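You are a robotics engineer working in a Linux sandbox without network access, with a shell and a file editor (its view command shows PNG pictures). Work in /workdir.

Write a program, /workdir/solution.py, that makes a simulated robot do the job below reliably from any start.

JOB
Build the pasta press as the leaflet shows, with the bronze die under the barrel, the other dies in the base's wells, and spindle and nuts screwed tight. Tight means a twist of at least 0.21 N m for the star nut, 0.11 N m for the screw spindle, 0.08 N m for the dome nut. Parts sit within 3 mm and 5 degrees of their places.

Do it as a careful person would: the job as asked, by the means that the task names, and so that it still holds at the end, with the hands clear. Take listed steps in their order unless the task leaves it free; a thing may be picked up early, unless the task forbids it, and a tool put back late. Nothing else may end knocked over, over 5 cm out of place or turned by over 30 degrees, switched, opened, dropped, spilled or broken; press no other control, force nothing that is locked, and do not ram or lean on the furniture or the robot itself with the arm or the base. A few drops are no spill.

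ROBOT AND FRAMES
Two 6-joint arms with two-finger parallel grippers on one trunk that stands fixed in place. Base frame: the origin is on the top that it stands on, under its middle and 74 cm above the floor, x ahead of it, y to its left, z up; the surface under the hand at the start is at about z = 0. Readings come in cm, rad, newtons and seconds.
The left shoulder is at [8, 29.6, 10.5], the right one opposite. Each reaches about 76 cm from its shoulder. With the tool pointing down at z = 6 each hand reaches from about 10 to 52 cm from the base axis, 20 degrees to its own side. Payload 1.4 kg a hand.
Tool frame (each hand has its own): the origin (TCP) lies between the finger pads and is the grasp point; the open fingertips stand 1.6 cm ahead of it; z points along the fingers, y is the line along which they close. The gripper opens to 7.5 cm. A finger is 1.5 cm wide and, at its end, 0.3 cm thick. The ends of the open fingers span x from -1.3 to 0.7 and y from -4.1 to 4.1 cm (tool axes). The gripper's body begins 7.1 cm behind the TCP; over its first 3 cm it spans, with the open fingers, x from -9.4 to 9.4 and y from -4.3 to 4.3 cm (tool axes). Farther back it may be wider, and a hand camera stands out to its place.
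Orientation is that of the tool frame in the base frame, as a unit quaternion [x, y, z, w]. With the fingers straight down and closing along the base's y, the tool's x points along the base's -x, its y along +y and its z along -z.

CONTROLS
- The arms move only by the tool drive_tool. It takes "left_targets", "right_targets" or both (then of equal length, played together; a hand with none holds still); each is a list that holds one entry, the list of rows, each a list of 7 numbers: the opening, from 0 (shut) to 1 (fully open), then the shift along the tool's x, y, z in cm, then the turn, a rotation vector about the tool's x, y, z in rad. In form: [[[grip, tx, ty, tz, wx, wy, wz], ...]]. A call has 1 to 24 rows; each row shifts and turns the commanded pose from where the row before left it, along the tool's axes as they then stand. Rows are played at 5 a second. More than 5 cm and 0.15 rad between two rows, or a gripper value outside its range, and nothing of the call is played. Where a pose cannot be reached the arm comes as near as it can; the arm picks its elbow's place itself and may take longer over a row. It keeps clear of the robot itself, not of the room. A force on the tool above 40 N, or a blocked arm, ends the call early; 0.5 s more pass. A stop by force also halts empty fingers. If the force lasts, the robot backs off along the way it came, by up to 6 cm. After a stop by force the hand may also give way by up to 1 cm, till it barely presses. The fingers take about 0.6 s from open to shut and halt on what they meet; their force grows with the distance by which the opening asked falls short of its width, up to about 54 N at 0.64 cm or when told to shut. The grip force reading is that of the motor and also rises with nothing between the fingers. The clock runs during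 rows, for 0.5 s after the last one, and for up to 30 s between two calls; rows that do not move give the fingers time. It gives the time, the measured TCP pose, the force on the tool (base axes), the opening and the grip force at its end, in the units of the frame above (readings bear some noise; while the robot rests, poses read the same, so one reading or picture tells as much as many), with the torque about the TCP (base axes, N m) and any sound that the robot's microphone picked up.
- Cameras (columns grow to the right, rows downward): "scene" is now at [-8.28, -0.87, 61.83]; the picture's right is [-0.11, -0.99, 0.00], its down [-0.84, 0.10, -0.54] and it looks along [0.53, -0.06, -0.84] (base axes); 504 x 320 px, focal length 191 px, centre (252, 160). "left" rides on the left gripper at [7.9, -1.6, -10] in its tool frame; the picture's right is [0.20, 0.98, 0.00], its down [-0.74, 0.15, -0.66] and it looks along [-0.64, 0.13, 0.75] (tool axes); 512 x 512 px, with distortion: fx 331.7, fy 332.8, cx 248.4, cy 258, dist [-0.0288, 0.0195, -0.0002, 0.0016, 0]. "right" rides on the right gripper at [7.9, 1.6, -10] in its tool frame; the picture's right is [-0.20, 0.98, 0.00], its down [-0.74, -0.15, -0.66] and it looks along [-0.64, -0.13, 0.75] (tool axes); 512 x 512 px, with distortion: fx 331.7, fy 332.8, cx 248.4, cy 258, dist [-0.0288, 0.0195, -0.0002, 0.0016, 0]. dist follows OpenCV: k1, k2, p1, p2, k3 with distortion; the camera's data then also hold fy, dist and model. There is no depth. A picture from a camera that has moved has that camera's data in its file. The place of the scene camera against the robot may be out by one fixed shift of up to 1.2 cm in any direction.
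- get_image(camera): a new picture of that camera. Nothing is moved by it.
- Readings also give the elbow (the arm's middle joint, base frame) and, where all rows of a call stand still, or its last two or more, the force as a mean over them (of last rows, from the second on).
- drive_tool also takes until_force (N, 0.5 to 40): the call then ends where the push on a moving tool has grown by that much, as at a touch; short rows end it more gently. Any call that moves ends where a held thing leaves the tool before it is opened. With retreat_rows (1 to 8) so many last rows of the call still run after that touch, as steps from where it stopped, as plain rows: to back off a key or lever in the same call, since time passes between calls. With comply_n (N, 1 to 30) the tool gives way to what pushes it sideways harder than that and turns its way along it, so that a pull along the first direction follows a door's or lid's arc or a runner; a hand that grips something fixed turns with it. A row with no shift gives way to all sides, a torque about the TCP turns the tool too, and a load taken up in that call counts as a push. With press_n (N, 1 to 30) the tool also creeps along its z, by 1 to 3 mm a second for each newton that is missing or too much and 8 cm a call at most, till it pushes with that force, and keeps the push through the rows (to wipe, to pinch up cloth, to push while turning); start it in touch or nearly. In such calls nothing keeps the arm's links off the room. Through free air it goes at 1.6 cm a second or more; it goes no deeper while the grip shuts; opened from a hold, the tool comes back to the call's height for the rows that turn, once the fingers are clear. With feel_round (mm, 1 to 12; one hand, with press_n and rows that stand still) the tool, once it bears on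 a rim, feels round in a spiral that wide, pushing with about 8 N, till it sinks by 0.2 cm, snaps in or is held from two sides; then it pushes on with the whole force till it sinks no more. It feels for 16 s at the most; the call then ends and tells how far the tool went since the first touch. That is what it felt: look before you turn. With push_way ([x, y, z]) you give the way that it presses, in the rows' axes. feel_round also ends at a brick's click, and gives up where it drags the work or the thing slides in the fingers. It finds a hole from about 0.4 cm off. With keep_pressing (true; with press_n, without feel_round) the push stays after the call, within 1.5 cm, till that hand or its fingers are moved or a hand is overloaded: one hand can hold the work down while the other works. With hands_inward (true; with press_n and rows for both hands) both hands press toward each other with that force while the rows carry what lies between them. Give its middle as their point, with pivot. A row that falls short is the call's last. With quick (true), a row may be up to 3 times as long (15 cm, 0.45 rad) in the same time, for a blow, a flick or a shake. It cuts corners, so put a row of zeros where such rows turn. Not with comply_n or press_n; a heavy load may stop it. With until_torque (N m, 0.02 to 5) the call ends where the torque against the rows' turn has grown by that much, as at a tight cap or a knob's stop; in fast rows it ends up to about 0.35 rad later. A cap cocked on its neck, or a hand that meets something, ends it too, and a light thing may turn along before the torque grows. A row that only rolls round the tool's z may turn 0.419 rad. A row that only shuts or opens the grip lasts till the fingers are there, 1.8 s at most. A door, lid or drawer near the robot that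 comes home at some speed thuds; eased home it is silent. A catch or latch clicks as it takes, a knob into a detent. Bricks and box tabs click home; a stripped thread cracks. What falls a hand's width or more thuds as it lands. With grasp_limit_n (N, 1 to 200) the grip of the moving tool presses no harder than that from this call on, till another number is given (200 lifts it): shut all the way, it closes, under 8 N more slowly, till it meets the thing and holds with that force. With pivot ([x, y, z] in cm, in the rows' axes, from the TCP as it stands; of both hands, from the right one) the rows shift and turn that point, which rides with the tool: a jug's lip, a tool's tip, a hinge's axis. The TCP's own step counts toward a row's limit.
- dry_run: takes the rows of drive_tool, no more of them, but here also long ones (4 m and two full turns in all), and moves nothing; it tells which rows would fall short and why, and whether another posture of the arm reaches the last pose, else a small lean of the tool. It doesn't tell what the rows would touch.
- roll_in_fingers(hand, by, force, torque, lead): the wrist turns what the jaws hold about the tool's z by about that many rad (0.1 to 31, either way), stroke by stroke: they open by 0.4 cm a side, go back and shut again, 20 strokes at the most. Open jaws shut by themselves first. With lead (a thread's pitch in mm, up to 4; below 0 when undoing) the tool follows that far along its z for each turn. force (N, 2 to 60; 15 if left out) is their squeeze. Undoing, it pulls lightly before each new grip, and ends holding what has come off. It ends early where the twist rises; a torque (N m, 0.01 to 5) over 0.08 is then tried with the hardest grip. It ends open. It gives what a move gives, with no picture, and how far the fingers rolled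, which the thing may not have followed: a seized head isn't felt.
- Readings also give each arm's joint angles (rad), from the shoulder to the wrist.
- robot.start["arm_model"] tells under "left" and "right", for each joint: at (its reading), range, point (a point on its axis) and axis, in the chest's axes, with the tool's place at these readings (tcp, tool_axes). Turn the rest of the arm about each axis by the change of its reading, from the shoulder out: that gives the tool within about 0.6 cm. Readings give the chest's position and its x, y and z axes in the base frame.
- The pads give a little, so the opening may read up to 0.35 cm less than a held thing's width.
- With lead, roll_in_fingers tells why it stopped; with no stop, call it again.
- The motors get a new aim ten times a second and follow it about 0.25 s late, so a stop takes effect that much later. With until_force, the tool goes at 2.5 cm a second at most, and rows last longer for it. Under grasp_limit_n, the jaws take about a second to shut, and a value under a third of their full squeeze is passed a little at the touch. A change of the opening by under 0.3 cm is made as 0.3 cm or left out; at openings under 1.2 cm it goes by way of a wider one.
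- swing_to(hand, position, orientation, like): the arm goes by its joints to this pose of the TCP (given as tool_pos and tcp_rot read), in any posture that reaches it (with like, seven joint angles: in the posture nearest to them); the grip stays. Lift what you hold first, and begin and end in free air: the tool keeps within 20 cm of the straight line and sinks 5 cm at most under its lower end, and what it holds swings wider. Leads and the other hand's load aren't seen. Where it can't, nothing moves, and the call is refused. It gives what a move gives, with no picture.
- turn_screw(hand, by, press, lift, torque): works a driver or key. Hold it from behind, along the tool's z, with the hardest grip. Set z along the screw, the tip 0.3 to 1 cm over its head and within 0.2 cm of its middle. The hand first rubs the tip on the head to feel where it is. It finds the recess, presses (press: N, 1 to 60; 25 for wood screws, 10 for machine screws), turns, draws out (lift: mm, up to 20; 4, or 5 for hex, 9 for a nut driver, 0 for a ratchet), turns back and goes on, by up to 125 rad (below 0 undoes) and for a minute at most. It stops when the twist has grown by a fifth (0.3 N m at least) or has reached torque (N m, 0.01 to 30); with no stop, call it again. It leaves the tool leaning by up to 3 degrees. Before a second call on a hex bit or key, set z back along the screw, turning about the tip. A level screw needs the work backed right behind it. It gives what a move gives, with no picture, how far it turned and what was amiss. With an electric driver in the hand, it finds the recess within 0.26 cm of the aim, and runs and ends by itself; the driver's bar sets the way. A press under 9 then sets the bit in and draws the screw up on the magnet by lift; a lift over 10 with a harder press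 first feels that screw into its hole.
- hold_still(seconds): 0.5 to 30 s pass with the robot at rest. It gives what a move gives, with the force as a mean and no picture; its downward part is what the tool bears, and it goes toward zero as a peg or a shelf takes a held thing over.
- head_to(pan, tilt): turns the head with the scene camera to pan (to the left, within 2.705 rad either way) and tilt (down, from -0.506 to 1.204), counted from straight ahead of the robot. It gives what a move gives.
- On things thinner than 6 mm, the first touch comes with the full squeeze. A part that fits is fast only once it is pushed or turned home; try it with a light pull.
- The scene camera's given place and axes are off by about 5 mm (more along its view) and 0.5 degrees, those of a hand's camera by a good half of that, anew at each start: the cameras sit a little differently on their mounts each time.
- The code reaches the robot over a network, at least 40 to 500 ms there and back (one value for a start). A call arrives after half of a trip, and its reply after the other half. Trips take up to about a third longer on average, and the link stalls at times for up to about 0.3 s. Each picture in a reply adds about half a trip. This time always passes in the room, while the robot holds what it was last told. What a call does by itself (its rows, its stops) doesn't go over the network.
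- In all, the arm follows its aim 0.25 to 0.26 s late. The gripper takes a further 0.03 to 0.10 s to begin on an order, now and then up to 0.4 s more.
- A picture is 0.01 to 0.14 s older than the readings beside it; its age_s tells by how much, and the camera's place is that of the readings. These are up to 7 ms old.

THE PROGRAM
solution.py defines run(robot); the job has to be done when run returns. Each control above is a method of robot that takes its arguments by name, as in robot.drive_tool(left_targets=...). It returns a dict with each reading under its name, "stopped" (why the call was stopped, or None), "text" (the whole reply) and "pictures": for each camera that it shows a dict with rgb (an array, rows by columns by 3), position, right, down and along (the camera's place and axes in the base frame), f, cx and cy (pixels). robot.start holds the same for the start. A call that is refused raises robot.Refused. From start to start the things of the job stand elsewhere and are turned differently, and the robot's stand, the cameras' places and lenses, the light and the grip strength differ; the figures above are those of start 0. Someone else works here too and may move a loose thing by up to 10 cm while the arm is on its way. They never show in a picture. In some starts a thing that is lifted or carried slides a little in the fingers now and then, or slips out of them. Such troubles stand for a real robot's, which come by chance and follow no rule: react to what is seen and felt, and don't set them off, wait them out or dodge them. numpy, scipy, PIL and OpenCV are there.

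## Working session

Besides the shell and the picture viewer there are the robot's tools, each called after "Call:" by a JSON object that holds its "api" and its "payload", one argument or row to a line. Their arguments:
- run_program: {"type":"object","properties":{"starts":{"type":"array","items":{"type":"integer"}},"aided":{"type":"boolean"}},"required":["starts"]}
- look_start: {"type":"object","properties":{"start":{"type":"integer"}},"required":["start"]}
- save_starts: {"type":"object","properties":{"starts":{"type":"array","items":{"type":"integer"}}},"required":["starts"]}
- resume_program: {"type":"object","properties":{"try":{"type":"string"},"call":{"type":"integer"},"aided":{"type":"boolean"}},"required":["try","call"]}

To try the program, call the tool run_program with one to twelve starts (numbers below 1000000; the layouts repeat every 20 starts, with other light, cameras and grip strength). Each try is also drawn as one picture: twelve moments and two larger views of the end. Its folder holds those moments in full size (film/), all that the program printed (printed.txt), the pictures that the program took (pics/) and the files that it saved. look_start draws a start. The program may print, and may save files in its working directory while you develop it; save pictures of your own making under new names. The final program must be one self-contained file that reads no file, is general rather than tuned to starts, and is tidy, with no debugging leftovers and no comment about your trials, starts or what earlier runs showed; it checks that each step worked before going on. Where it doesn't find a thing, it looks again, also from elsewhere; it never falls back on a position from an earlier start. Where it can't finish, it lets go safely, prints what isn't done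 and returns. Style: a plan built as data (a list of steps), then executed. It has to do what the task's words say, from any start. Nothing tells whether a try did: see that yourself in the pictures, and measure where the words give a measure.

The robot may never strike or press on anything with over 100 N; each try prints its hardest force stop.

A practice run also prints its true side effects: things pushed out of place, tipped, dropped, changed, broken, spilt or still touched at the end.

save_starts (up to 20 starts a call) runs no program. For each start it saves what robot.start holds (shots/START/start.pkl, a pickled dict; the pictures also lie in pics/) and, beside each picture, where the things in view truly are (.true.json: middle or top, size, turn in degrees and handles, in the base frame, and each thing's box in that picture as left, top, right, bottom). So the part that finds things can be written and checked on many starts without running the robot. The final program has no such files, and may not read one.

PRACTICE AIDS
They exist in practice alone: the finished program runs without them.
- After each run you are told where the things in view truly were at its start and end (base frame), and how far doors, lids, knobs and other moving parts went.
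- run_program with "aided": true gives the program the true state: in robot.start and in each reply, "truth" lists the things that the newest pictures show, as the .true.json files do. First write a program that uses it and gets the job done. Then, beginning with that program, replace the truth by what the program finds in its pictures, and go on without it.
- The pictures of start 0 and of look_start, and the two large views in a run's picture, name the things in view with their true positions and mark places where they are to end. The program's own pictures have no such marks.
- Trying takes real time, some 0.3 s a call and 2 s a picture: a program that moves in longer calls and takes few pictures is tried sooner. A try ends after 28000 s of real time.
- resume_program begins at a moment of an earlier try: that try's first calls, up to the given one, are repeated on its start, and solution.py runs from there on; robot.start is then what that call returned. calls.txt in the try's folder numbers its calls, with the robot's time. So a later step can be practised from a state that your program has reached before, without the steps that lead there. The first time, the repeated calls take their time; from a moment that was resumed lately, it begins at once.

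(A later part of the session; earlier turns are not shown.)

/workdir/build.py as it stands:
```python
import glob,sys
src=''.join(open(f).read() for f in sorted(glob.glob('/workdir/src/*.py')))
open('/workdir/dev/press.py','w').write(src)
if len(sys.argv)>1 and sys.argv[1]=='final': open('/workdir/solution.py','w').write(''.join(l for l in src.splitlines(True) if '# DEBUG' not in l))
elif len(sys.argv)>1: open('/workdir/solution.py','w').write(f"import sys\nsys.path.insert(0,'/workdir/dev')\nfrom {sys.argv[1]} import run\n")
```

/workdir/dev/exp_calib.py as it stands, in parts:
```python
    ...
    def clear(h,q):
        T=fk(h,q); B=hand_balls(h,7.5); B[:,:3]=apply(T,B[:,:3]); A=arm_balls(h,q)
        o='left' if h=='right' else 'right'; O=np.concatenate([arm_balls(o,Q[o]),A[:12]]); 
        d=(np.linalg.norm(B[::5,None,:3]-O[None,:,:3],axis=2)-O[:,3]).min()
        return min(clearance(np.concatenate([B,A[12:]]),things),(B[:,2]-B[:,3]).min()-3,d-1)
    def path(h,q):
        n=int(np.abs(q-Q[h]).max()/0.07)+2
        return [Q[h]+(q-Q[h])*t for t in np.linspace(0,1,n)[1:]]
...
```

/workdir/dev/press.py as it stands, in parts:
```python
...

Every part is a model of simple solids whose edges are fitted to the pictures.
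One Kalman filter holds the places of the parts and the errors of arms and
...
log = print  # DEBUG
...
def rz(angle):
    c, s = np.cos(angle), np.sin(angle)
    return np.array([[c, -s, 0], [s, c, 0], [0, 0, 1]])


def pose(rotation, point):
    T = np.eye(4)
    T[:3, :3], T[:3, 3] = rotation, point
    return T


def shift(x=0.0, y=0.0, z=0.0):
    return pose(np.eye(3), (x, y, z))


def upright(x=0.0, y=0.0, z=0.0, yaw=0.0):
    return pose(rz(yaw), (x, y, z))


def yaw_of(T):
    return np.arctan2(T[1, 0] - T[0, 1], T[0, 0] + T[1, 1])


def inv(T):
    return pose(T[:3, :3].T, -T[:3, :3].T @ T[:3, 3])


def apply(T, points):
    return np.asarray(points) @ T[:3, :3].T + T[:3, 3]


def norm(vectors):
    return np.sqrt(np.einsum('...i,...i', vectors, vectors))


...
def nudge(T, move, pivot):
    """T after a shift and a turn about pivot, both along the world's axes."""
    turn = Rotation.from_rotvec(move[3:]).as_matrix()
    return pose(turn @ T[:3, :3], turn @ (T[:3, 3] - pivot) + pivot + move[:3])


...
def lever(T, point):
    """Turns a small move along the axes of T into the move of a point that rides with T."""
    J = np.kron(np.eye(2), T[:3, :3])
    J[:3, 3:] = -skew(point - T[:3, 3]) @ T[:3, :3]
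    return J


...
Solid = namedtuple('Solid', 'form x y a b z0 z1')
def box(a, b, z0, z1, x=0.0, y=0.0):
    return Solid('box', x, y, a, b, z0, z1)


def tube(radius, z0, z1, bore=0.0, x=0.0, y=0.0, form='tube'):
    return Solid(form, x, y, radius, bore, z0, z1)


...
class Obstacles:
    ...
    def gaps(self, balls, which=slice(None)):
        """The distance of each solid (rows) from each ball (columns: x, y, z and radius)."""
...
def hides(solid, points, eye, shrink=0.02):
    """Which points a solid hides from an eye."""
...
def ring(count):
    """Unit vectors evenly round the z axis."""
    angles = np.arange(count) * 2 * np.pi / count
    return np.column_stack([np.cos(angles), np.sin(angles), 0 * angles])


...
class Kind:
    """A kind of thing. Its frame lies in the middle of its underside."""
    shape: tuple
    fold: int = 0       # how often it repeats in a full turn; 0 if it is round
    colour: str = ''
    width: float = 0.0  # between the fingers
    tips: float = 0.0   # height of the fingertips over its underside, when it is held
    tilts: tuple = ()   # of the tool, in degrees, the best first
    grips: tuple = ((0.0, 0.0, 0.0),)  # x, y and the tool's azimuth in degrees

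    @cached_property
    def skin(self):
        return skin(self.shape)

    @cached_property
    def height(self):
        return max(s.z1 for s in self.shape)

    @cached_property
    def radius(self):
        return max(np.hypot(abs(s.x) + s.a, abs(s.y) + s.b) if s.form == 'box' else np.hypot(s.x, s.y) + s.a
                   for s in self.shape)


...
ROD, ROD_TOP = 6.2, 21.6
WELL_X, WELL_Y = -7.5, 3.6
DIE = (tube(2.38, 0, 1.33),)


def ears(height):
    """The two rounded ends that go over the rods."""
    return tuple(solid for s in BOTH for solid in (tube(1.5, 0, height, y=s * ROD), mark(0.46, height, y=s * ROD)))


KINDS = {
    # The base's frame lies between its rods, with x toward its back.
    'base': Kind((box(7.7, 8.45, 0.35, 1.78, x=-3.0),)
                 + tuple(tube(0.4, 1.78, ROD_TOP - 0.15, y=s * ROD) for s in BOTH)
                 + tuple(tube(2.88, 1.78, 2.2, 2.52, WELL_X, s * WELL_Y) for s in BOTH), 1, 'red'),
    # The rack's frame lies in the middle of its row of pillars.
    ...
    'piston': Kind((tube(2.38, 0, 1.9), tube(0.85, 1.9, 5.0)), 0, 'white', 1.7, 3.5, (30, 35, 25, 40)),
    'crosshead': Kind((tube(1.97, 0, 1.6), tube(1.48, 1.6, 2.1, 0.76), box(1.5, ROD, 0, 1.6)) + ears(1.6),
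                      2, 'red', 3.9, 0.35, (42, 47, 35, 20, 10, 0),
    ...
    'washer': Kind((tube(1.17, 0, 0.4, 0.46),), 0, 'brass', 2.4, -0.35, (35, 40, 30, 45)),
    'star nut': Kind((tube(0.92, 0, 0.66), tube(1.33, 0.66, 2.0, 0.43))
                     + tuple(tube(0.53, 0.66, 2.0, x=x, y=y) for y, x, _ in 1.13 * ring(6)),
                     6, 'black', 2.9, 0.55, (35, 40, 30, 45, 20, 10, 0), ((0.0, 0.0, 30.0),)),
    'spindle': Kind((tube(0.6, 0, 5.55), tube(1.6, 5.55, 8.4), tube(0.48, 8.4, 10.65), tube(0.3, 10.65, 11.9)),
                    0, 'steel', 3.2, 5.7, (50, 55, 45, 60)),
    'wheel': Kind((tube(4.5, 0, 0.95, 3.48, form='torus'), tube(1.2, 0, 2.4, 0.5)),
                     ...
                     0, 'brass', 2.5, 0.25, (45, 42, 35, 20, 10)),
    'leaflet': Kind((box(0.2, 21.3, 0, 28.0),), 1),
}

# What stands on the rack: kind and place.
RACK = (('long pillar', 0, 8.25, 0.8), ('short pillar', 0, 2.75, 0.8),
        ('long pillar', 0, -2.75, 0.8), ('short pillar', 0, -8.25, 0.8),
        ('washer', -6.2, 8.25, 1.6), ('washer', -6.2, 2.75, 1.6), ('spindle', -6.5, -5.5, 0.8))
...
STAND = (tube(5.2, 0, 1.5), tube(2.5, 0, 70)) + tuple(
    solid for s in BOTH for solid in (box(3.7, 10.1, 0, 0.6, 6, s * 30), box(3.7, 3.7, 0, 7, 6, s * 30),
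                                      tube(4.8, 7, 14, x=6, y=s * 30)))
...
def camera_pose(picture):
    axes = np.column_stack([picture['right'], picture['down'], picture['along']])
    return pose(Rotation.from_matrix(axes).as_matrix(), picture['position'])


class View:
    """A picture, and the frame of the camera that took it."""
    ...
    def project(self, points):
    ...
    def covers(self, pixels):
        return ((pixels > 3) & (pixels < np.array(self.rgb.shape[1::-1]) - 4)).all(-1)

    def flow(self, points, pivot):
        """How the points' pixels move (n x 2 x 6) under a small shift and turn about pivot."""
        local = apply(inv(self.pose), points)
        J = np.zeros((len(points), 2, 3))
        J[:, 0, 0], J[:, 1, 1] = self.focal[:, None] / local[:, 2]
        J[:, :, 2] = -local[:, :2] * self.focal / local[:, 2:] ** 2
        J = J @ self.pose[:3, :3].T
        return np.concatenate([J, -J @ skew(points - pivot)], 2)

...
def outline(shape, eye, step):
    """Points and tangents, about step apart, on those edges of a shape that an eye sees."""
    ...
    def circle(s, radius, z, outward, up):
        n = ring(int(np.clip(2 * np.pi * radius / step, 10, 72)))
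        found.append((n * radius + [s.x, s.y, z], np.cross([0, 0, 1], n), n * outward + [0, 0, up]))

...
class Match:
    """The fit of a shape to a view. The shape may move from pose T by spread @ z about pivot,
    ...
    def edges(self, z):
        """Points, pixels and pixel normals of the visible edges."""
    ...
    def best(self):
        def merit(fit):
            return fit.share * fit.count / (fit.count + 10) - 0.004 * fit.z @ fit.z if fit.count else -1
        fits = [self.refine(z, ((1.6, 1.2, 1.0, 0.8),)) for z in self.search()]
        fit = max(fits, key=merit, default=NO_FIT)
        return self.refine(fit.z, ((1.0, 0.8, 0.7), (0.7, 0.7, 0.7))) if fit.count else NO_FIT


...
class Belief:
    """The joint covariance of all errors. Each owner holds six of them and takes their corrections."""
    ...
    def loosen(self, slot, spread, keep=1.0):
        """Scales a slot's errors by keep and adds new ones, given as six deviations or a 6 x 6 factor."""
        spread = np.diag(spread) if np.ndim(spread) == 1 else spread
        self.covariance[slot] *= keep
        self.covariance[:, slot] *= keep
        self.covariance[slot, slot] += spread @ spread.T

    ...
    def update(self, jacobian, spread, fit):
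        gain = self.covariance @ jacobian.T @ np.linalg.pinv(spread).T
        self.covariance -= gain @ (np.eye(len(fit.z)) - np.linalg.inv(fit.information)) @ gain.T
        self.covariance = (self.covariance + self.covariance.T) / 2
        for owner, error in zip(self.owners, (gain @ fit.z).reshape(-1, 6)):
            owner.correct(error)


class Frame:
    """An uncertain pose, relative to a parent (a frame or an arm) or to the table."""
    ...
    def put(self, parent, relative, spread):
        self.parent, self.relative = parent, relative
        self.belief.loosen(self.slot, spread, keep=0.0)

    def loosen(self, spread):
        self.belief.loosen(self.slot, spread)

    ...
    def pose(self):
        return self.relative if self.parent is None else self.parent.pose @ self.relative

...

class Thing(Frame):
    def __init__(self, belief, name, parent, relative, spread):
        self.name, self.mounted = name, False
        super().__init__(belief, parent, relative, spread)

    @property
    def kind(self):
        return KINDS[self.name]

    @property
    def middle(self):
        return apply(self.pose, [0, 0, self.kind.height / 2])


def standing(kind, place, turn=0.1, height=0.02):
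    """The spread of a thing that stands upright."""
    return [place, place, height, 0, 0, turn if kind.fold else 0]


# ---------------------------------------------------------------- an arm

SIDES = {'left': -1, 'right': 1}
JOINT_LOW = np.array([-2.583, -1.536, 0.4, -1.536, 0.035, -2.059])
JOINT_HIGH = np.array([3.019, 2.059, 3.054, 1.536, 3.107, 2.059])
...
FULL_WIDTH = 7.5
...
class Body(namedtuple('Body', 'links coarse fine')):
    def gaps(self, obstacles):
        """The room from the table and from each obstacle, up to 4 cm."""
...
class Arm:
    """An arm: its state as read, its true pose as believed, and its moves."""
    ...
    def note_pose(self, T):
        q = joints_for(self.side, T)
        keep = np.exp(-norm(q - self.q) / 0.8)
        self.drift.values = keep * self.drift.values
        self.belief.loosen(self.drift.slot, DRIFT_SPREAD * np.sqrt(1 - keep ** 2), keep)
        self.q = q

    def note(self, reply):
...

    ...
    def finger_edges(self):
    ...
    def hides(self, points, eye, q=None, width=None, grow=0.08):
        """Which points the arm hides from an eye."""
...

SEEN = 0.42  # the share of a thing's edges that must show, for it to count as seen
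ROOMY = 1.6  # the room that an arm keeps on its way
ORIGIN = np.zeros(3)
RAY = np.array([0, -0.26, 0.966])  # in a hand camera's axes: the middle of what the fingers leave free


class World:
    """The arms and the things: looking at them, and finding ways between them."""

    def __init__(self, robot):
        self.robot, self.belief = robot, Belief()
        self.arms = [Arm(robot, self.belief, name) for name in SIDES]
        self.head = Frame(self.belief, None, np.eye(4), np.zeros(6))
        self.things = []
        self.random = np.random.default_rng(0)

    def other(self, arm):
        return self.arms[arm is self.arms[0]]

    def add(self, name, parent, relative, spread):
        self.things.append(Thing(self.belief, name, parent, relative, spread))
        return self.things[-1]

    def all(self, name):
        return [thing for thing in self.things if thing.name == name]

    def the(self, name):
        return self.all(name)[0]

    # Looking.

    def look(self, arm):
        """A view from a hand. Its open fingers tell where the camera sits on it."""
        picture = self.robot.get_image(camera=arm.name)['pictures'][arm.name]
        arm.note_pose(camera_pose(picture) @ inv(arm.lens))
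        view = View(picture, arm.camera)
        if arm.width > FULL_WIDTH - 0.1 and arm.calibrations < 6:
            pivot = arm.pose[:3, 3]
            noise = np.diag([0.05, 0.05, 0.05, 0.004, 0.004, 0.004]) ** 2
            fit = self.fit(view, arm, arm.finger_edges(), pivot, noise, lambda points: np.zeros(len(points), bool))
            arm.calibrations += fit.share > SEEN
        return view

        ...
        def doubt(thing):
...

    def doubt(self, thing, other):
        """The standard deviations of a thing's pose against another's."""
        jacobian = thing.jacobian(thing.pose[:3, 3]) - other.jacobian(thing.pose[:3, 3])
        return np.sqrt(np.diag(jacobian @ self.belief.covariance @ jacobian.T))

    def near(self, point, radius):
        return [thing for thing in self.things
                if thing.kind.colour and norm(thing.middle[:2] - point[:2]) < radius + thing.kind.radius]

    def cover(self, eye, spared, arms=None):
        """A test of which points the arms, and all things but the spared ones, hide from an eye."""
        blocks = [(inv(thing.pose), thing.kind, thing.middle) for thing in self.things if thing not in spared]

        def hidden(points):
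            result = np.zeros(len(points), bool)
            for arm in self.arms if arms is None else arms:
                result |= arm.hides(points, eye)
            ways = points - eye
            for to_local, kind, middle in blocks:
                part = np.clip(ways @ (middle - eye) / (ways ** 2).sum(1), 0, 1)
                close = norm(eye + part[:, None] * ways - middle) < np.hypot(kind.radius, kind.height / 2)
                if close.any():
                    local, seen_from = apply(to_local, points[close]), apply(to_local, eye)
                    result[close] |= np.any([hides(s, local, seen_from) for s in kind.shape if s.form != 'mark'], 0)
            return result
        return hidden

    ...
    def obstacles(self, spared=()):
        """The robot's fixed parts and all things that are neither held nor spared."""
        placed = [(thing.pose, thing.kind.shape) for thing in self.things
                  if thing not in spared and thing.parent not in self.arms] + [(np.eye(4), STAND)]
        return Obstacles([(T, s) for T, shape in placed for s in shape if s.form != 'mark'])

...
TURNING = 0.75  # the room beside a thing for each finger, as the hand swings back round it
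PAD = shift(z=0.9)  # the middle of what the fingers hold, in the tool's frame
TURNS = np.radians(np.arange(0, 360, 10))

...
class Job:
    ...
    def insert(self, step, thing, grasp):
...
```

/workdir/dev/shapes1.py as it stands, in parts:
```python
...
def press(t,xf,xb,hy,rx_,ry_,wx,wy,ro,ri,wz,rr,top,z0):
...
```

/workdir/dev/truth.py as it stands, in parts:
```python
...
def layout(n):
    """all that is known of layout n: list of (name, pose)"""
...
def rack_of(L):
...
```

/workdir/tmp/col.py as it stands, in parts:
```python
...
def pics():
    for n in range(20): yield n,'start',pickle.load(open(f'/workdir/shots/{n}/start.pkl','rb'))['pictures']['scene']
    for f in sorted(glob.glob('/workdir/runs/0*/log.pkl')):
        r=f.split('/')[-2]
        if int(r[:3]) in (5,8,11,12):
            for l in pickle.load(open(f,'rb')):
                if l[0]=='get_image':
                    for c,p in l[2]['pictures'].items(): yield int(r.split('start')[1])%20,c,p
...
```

View /workdir/tmp/m0.png

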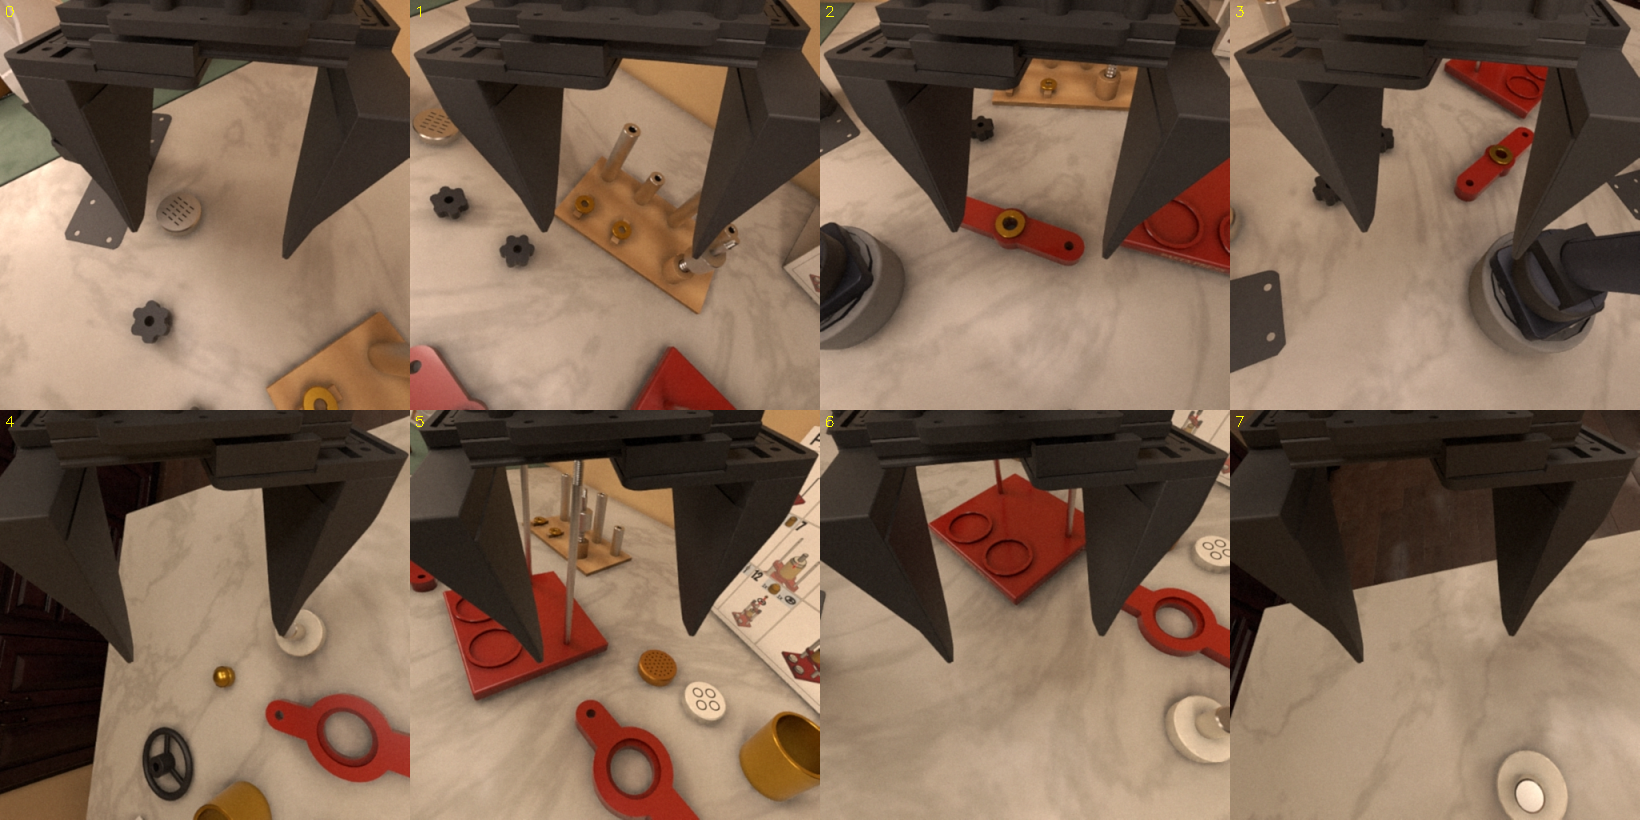

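```bash
cd /workdir && cp -r src /workdir/tmp/src_old && python3 - <<'E'
s=open('src/20_parts.py').read()
s=s.replace("""    grips: tuple = ((0.0, 0.0, 0.0),)  # x, y and the tool's azimuth in degrees
""","""    grips: tuple = ((0.0, 0.0, 0.0),)  # x, y and the tool's azimuth in degrees
    lines: tuple = ()   # what shows of it, where its shape only keeps room for it

    @cached_property
    def core(self):
        \"\"\"Points inside its first solid, at which its colour is read.\"\"\"
        s = self.shape[0]
        size = [0.75 * s.a, 0.75 * s.b, 0] if s.form == 'box' else (s.a + s.b) / 2
        return ring(12) * size + [s.x, s.y, 0.3 * s.z0 + 0.7 * s.z1]
""")
s=s.replace("""DIE = (tube(2.38, 0, 1.33),)
""","""DIE = (tube(2.38, 0, 1.33),)
SHEET = ((0, 21, 0), (0, -21, 0), (15.2, -21, 25.8), (15.2, 21, 25.8))  # the corners of the leaning leaflet

# The square root of the light that a colour gives back, against that of the table.
TINTS = {'red': (0.78, 0.26, 0.2), 'brass': (0.78, 0.6, 0.22), 'bronze': (0.78, 0.5, 0.19), 'steel': (0.8, 0.73, 0.65),
         'white': (1.17, 1.18, 1.18), 'black': (0.23, 0.22, 0.2), 'wood': (0.9, 0.73, 0.53)}
""")
s=s.replace("Kind((tube(1.97, 0, 1.6), tube(1.48, 1.6, 2.1, 0.76), box(1.5, ROD, 0, 1.6)) + ears(1.6),","Kind((box(1.5, ROD, 0, 1.6), tube(1.97, 0, 1.6), tube(1.48, 1.6, 2.1, 0.76)) + ears(1.6),")
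s=s.replace("Kind((tube(0.92, 0, 0.66), tube(1.33, 0.66, 2.0, 0.43))","Kind((tube(1.33, 0.66, 2.0, 0.43), tube(0.92, 0, 0.66))")
s=s.replace("""Kind((tube(0.6, 0, 5.55), tube(1.6, 5.55, 8.4), tube(0.48, 8.4, 10.65), tube(0.3, 10.65, 11.9)),
                    0, 'steel', 3.2, 5.7, (50, 55, 45, 60)),""","""Kind((tube(1.6, 5.55, 8.4), tube(0.42, 0, 0.4), tube(0.58, 0.4, 5.55), tube(0.48, 8.4, 10.65),
                     tube(0.3, 10.65, 11.9)), 0, 'steel', 3.2, 5.7, (50, 55, 45, 60)),""")
s=s.replace("""    'leaflet': Kind((box(0.2, 21.3, 0, 28.0),), 1),
""","""    'leaflet': Kind(tuple(box(8.5 - 0.95 * k, 21, 3.25 * k, 3.25 * (k + 1), x=8 + 0.95 * k) for k in range(8)), 1, 'white',
                    lines=tuple(Solid('line', *p, *q) for p, q in zip(SHEET, SHEET[1:] + SHEET[:1]))),
""")
s=s.replace("""# What stands on the rack""","""ON_TABLE = ('leaflet', 'rack', 'base', 'die plate', 'crosshead', 'wheel', 'barrel', 'piston',
            'white die', 'steel die', 'bronze die', 'star nut', 'star nut', 'dome nut')
# What stands on the rack""")
open('src/20_parts.py','w').write(s)

s=open('src/30_vision.py').read()
s=s.replace("""    def flow(self, points, pivot):""","""    def read(self, image, pixels):
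        \"\"\"The values of one of this view's images at pixels; zero outside it.\"\"\"
        u, v = np.moveaxis(np.clip(pixels + 0.5, 0, np.array(image.shape[1::-1]) - 1).astype(int), -1, 0)
        return image[v, u] * self.covers(pixels)[..., None]

    def tints(self, points):
        \"\"\"The square root of the light at those of the points that lie in the picture.\"\"\"
        pixels = self.project(points)
        return np.sqrt(self.read(self.light, pixels[self.covers(pixels)]) + 1e-4)

    def flow(self, points, pivot):""")
s+='''

CELL = 2.0  # the table is searched in squares of this size


def sightings(view, kind, shape, cells, count):
    """The poses at which colour and edges speak most for a thing that stands in one of these cells."""
    step = CELL / (4 if kind.radius < 6 else 2 if kind.radius < 10 else 1)
    offsets = np.arange((step - CELL) / 2, CELL / 2, step)
    spots = (cells @ [1, 1j, 0] + (offsets[:, None] + 1j * offsets).reshape(-1, 1)).ravel()
    away = spots - view.eye @ [1, 1j, 0]
    eye = np.array([-np.median(np.abs(away)), 0, view.eye[2]])
    blur = min(view.maps, key=lambda blur: abs(blur - 0.8 * step * view.focal[0] / norm(eye)))
    table = view.tints(cells)
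    table = table[np.argsort(table[:, 2])[len(table) // 2:]].mean(0)
    tinted = (norm(np.sqrt(view.light) / table - TINTS[kind.colour]) < 0.4)[..., None]

    def pixels(points, which):
        level = spots[which, None] + (away / np.abs(away))[which, None] * (points @ [1, 1j, 0])
        return view.project(np.dstack(np.broadcast_arrays(level.real, level.imag, points[:, 2])))

    found = []
    for yaw in np.arange(0, 2 * np.pi / kind.fold, 1.2 * step / kind.radius) if kind.fold else [0.0]:
        turn = rz(yaw)
        which = np.flatnonzero(view.read(tinted, pixels(kind.core @ turn.T, slice(None))).mean((1, 2)) > 0.45)
        points, tangents = outline(shape, eye @ turn, kind.radius / 4)
        some = np.linspace(0, len(points) - 1, min(len(points), 70)).astype(int)
        at = pixels(points[some] @ turn.T, which)
        along = (pixels((points + 0.01 * tangents)[some] @ turn.T, which) - at) @ [1, 1j] + 1e-9
        agreement = -(view.read(view.maps[blur], at) @ [1, -1j] * (along / np.abs(along)) ** 2).real
        found.append(np.column_stack([np.minimum(agreement, 0.8).mean(1), spots[which].real, spots[which].imag,
                                      yaw + np.angle(away[which])]))
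    found, poses = np.concatenate(found), []
    while len(found) and len(poses) < count:
        _, x, y, yaw = found[np.argmax(found[:, 0])]
        poses.append(upright(x, y, 0, yaw))
        found = found[(norm(found[:, 1:3] - [x, y]) > 2 + step) | (np.cos(kind.fold * (found[:, 3] - yaw)) < 0) & (kind.fold == 1)]
    return poses, step
'''
open('src/30_vision.py','w').write(s)

s=open('src/40_belief.py').read()
i=s.index("class Thing(Frame):")
s=s[:i]+'''class Thing(Frame):
    def __init__(self, belief, name):
        self.name, self.lost, self.mounted = name, True, False
        super().__init__(belief, None, np.eye(4), np.zeros(6))

    @property
    def kind(self):
        return KINDS[self.name]

    @property
    def middle(self):
        return apply(self.pose, [0, 0, self.kind.height / 2])

    @property
    def root(self):
        """The thing at the bottom of the pile that this one is in."""
        return self.parent.root if isinstance(self.parent, Thing) else self


def standing(kind, place, turn=0.1, height=0.02):
    """The spread of a thing that stands upright."""
    return np.diag([place, place, height, 0, 0, turn if kind.fold else 0])
'''
open('src/40_belief.py','w').write(s)

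s=open('src/60_world.py').read()
a=s.index("SEEN = 0.42"); b=s.index("    def doubt(self, thing, other):")
s=s[:a]+'''SEEN = 0.42   # the share of a thing's edges that must show, for it to count as seen
FOUND = 0.55  # the same, for a thing that may be anywhere
CLEAR = 0.75  # the share above which no better fit is sought
ROOMY = 1.6   # the room that an arm keeps on its way
ORIGIN = np.zeros(3)
RAY = np.array([0, -0.26, 0.966])  # in a hand camera's axes: the middle of what the fingers leave free
PAD = shift(z=0.9)                 # the middle of what the fingers hold, in the tool's frame
SLIDE = np.array([0.4, 0.03, 0.4, 0.01, 0.1, 0.01])  # how far a part may slide in the fingers, about the pad
CELLS = np.array([(x, y, 0.0) for x in np.arange(-6, 76, CELL) for y in np.arange(-72, 73, CELL)])

Trial = namedtuple('Trial', 'jacobian spread fit')


class World:
    """The arms and the things: looking at them, and finding ways between them."""

    def __init__(self, robot):
        self.robot, self.belief = robot, Belief()
        self.arms = [Arm(robot, self.belief, name) for name in SIDES]
        self.head, self.fence, self.mirages = None, [], []
        self.random = np.random.default_rng(0)
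        self.inventory = [Thing(self.belief, name) for name in ON_TABLE]
        for name, *place in RACK:
            thing = Thing(self.belief, name)
            thing.put(self.the('rack'), shift(*place), standing(thing.kind, 0.05))
            thing.lost = False
            self.inventory.append(thing)

    def other(self, arm):
        return self.arms[arm is self.arms[0]]

    def the(self, name):
        return next(thing for thing in self.inventory if thing.name == name)

    @property
    def things(self):
        """The things whose places are known."""
        return [thing for thing in self.inventory if not thing.root.lost]

    @property
    def missing(self):
        return [thing for thing in self.inventory if thing.lost]

    def near(self, point, radius):
        return [thing for thing in self.things if norm(thing.middle[:2] - point[:2]) < radius + thing.kind.radius]

    # Looking.

    def look(self, arm):
        """A view from a hand. Its open fingers tell where the camera sits on it."""
        picture = self.robot.get_image(camera=arm.name)['pictures'][arm.name]
        arm.note_pose(camera_pose(picture) @ inv(arm.lens))
        view = View(picture, arm.camera)
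        if arm.width > FULL_WIDTH - 0.1 and arm.calibrations < 6:
            noise = np.diag([0.05, 0.05, 0.05, 0.004, 0.004, 0.004]) ** 2
            trial = self.trial(view, arm, arm.finger_edges(), arm.pose[:3, 3], noise,
                               lambda points: np.zeros(len(points), bool))
            arm.calibrations += self.believe(view, trial)
        return view

    def look_down(self):
        """A view from the head, which keeps the pose that it has at the first one."""
        picture = self.robot.get_image(camera='scene')['pictures']['scene']
        self.head = self.head or Frame(self.belief, None, camera_pose(picture), [0.6, 0.6, 0.8, 0.008, 0.008, 0.008])
        return View(picture, self.head)

    def trial(self, view, frame, shape, pivot, noise, hidden):
        """The best fit of a shape to a view that the belief allows."""
        jacobian = frame.jacobian(pivot) - view.camera.jacobian(pivot)
        spread = self.belief.spread(jacobian, noise)
        fit = Match(view, shape, frame.pose, spread, pivot, hidden).best()
        return Trial(jacobian, spread, fit._replace(share=0.0) if fit.count and fit.z @ fit.z > 40 else fit)

    def believe(self, view, trial):
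        """Corrects the belief by a fit, if enough of the shape showed."""
        if trial.fit.count < 20 or trial.fit.share <= SEEN:
            return False
        self.belief.update(*trial)
        view.pose = view.camera.pose
        return True

    def slack(self, thing):
        """How a thing may have moved unnoticed: in the fingers, on the table or on another thing."""
        if thing.parent in self.arms:
            return lever(inv(thing.relative) @ PAD, ORIGIN) @ np.diag(SLIDE)
        if thing.parent is None:
            return standing(thing.kind, 0.6, 0.08, 0)
        return np.diag([0.25, 0.25, 0.4, 0.05, 0.05, 0.05])

    def observe(self, view, thing, suspect=False):
        """Fits a thing to a view; tells what share of its edges showed, or None if it is out of sight.

        A suspect, and a big thing that fits badly, may also have moved by its slack.
        """
        ray = thing.middle - view.eye
        noise = np.diag([0.02, 0.02, 0.02, 0.004, 0.004, 0.004]) ** 2
        noise[:3, :3] += np.outer(ray, ray) * 0.006 ** 2
        shape, hidden = thing.kind.lines or thing.kind.shape, self.cover(view.eye, [thing])
        trial = self.trial(view, thing, shape, thing.middle, noise, hidden)
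        doubted = trial.fit.share < (CLEAR if suspect else 0.5 * (thing.parent is None and trial.fit.count > 80))
        if doubted and trial.fit.count >= 20:
            slack = self.slack(thing)
            moved = lever(thing.pose, thing.middle) @ slack
            wide = self.trial(view, thing, shape, thing.middle, noise + moved @ moved.T, hidden)
            if wide.fit.share > max(trial.fit.share + 0.07, 0.5) and wide.fit.count > 0.7 * trial.fit.count:
                log('   slack', thing.name, trial.fit.share, wide.fit.share)  # DEBUG
                thing.loosen(slack)
                trial = wide
        self.believe(view, trial)
        return trial.fit.share if trial.fit.count >= 20 else None

    def study(self, view, things, suspect=None):
        """Observes things, the biggest first and the suspect last; tells the shares by thing."""
        things = sorted(things, key=lambda thing: (thing is suspect, thing.name == 'leaflet', -thing.kind.radius))
        return {thing: self.observe(view, thing, thing is suspect) for thing in things}

    # Finding.

    def open_cells(self, view, cells):
        """Which cells of the table a view shows, with no known thing on them."""
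        shown = view.covers(view.project(cells))
        shown[shown] = ~self.cover(view.eye, [])(cells[shown] + [0, 0, 0.7])
        return shown & (self.obstacles().gaps(np.insert(cells + [0, 0, 0.5], 3, 0, 1)).min(0) > 0.3)

    def find(self, view, cells):
        """Searches cells of the table for the missing things, the biggest first."""
        for size in sorted({round(thing.kind.radius) for thing in self.missing}, reverse=True):
            free = cells[self.open_cells(view, cells)]
            rivals = {thing.name: thing for thing in self.missing if round(thing.kind.radius) == size}
            options = [option for thing in rivals.values() if len(free) > 8 for option in self.options(view, thing, free)]
            taken = []
            for merit, name, T in sorted(options, key=lambda option: -option[0]):
                log('      option', name, merit, T[:2, 3])  # DEBUG
                thing = next((thing for thing in self.missing if thing.name == name), None)
                if thing and merit > FOUND and all(norm(T[:2, 3] - place) > min(1.6 * size, 4) for place in taken):
                    thing.put(None, T, standing(thing.kind, 1.0))
                    thing.lost = False
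                    self.observe(view, thing)
                    taken.append(T[:2, 3])

    def options(self, view, thing, cells):
        """Merit, name and pose for some places where a view may show a thing, with all that it bears."""
        kind, hidden = thing.kind, self.cover(view.eye, [])
        shape = list(kind.lines or kind.shape)
        for load in self.inventory:
            if load.root is thing and load is not thing:
                x, y, z = (inv(thing.pose) @ load.pose)[:3, 3]
                shape += [s._replace(x=s.x + x, y=s.y + y, z0=s.z0 + z, z1=s.z1 + z) for s in load.kind.shape]
        poses, step = sightings(view, kind, shape, cells, 5)
        spread = np.eye(6)[:, [0, 1, 5]] * [step, step, step / kind.radius * (kind.fold > 0)]
        for T in poses:
            fit = Match(view, shape, T, spread, T[:3, 3], hidden).best()
            if fit.count < 12:
                continue
            T = nudge(T, spread @ fit.z, T[:3, 3])
            round_it = apply(T, ring(24) * (kind.radius + 1.5))
            own, table = view.tints(apply(T, kind.core)), view.tints(round_it[~hidden(round_it)])
            if len(own) > 5 and len(table) > 3 and not any(name == thing.name and norm(T[:2, 3] - place) < 1.5
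                                                           for name, place in self.mirages):
                table = np.median(table[np.argsort(table[:, 2])[len(table) // 3:]], 0)
                off_colour = norm(np.median(own, 0) / table - TINTS[kind.colour])
                covered = hidden(apply(T, kind.core)).mean()
                yield fit.share - 3 * max(off_colour - 0.08, 0) ** 2 - 0.4 * covered, thing.name, T

'''+s[b:]
a=s.index("    def near(self, point, radius):",s.index("def doubt(self, thing, other)")); b=s.index("    def cover(self")
s=s[:a]+s[b:]
s=s.replace("""        blocks = [(inv(thing.pose), thing.kind, thing.middle) for thing in self.things if thing not in spared]

        def hidden(points):
            result = np.zeros(len(points), bool)
""","""        blocks = [(inv(thing.pose), thing.kind, thing.middle) for thing in self.things if thing not in spared]

        def hidden(points):
            result = np.any([hides(s, points, eye) for s in STAND], 0)
""")
s=s.replace("""                  if thing not in spared and thing.parent not in self.arms] + [(np.eye(4), STAND)]""","""                  if thing not in spared and thing.parent not in self.arms] + [(np.eye(4), STAND)] + self.fence""")
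open('src/60_world.py','w').write(s)
s=open('src/70_planner.py').read()
s=s.replace("PAD = shift(z=0.9)  # the middle of what the fingers hold, in the tool's frame\n","")
open('src/70_planner.py','w').write(s)
E
python3 build.py
cat > tmp/det.py <<'E'
import sys,glob,pickle,time; sys.path.insert(0,'/workdir/dev')
import press
from press import *
from truth import *
np.set_printoptions(precision=2,suppress=True,linewidth=200)
OPT=[]
press.log=lambda *a: OPT.append(a)
class R:
    def __init__(s,start,pic): s.start=start; s.pic=pic
    def get_image(s,camera): return {'pictures':{camera:s.pic}}
def cases(which):
    if 'p' in which:
        for f in sorted(glob.glob('/workdir/runs/011*/log.pkl')):
            n=int(f.split('/')[-2].split('start')[1]); L=pickle.load(open(f,'rb')); i=[k for k,l in enumerate(L) if l[0]=='get_image'][0]
            st=dict(pickle.load(open(f'/workdir/shots/{n%20}/start.pkl','rb'))); st2=dict(st); st2.update({k:v for k,v in L[i-1][2].items() if k!='pictures'})
            yield n,st,st2,L[i][2]['pictures']['scene']
    if 's' in which:
        for n in range(20):
            st=pickle.load(open(f'/workdir/shots/{n}/start.pkl','rb')); yield n,st,st,st['pictures']['scene']
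for n,st,now,pic in cases(sys.argv[1]):
    if len(sys.argv)>2 and n not in eval(sys.argv[2]): continue
    w=World(R(st,pic)); OPT.clear()
    for a in w.arms: a.note(now)
    t0=time.process_time(); v=w.look_down(); w.find(v,CELLS); L=layout(n)+[('rack',rack_of(layout(n)))]; out=[]; mer=[]
    for t in w.inventory[:14]:
        if t.lost: out.append(f'MISSING {t.name}'); continue
        c=[T for k,T in L if k==t.name]
        m=max(o[2] for o in OPT if o[0].strip()=='option' and o[1]==t.name and norm(o[3]-t.pose[:2,3])<3); mer.append(f'{m:.2f}'[1:])
        if not c: continue
        T=min(c,key=lambda T:norm(T[:2,3]-t.pose[:2,3])); d=norm(T[:2,3]-t.pose[:2,3]); y=np.degrees(np.angle(np.exp(1j*max(t.kind.fold,1)*(yaw_of(T)-yaw_of(t.pose))))/max(t.kind.fold,1))
        if d>2.2 or (t.kind.fold in(1,2) and abs(y)>5): out.append(f'WRONG {t.name} {d:.1f} {y:.0f} at {t.pose[:2,3]}')
    print(n,f'{time.process_time()-t0:.0f}s',' '.join(mer),out,flush=True)
    if len(sys.argv)>3:
        for o in OPT: print('   ',*[f'{x:.2f}' if isinstance(x,float) else x for x in o])
    im=cv2.resize(v.rgb[:,:,::-1],None,fx=2,fy=2,interpolation=cv2.INTER_CUBIC)
    for t in w.things:
        for p in Match(v,t.kind.lines or t.kind.shape,t.pose,np.zeros((6,1)),t.middle,w.cover(v.eye,[t])).edges(np.zeros(1))[1]: cv2.circle(im,(int((p[0]*2+.5)*16),int((p[1]*2+.5)*16)),14,(0,255,0),-1,cv2.LINE_AA,4)
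    cv2.imwrite(f'/workdir/tmp/w/det{n}.png',im)
E
export OMP_NUM_THREADS=1 OPENBLAS_NUM_THREADS=1; python3 tmp/det.py p
```

```text
100 16s .71 .68 .69 .64 .60 .96 .83 .96 .83 .77 .95 ['MISSING rack', 'MISSING white die', 'MISSING star nut']
101 19s .69 .83 .93 .79 .83 .61 .99 .66 .78 .71 .89 ['WRONG leaflet 8.2 0 at [ 46.04 -11.59]', 'MISSING rack', 'MISSING base', 'MISSING piston', 'WRONG white die 41.7 -18 at [51.83 25.03]', 'WRONG bronze die 45.2 -63 at [35.79 40.67]']
102 19s .83 .93 .83 .91 .89 .97 .66 .83 .91 ['MISSING leaflet', 'MISSING rack', 'MISSING base', 'MISSING piston', 'WRONG white die 15.3 29 at [ 24.96 -23.87]', 'WRONG bronze die 23.1 -8 at [23.6  12.16]', 'MISSING star nut']
103 18s .69 .71 .94 .85 .92 .99 .73 .81 .92 ['MISSING rack', 'MISSING base', 'MISSING piston', 'MISSING white die', 'WRONG bronze die 22.1 -10 at [22.96 12.77]', 'MISSING star nut', 'WRONG dome nut 66.7 -36 at [36.44 43.01]']
104 18s .62 .90 .85 .98 .75 .98 .75 .75 .93 ['MISSING leaflet', 'MISSING rack', 'MISSING base', 'MISSING piston', 'WRONG white die 50.5 -11 at [51.85 34.95]', 'MISSING bronze die']
105 16s .69 .81 .85 .88 .89 .87 .87 .00 .76 .74 .90 ['MISSING rack', 'MISSING base', 'MISSING bronze die', 'WRONG star nut 15.2 0 at [20.56 50.58]']
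106 11s .87 .93 .84 .96 .58 .86 .00 .67 .82 .88 ['MISSING leaflet', 'MISSING rack', 'MISSING base', 'WRONG piston 58.8 -1 at [51.02 36.62]', 'WRONG white die 14.0 64 at [ 26.78 -16.67]', 'WRONG bronze die 31.2 14 at [ 64.23 -24.17]', 'MISSING star nut', 'WRONG dome nut 78.5 -59 at [42.34 43.04]']
107 10s .55 .79 .87 .86 .74 .92 .59 .98 .67 .61 .88 ['MISSING leaflet', 'WRONG rack 10.6 -132 at [30.38 35.11]', 'MISSING die plate', 'WRONG white die 36.1 -65 at [-3.89  7.36]', 'WRONG steel die 2.2 -72 at [35.86 59.28]', 'WRONG bronze die 38.0 -40 at [37.71 49.56]', 'MISSING star nut']
108 12s .63 .92 .83 .93 .98 .00 .62 .92 ['MISSING leaflet', 'MISSING rack', 'MISSING die plate', 'MISSING piston', 'WRONG white die 18.0 14 at [  8.82 -14.11]', 'WRONG bronze die 47.0 -35 at [26.89 46.6 ]', 'MISSING star nut', 'MISSING star nut']
109 9s .88 .75 .94 .87 .90 .00 .57 .56 .82 ['MISSING leaflet', 'MISSING die plate', 'MISSING piston', 'MISSING white die', 'WRONG bronze die 19.5 22 at [14.15 -9.75]', 'WRONG star nut 80.6 -25 at [ 56.25 -20.26]', 'MISSING star nut']
```

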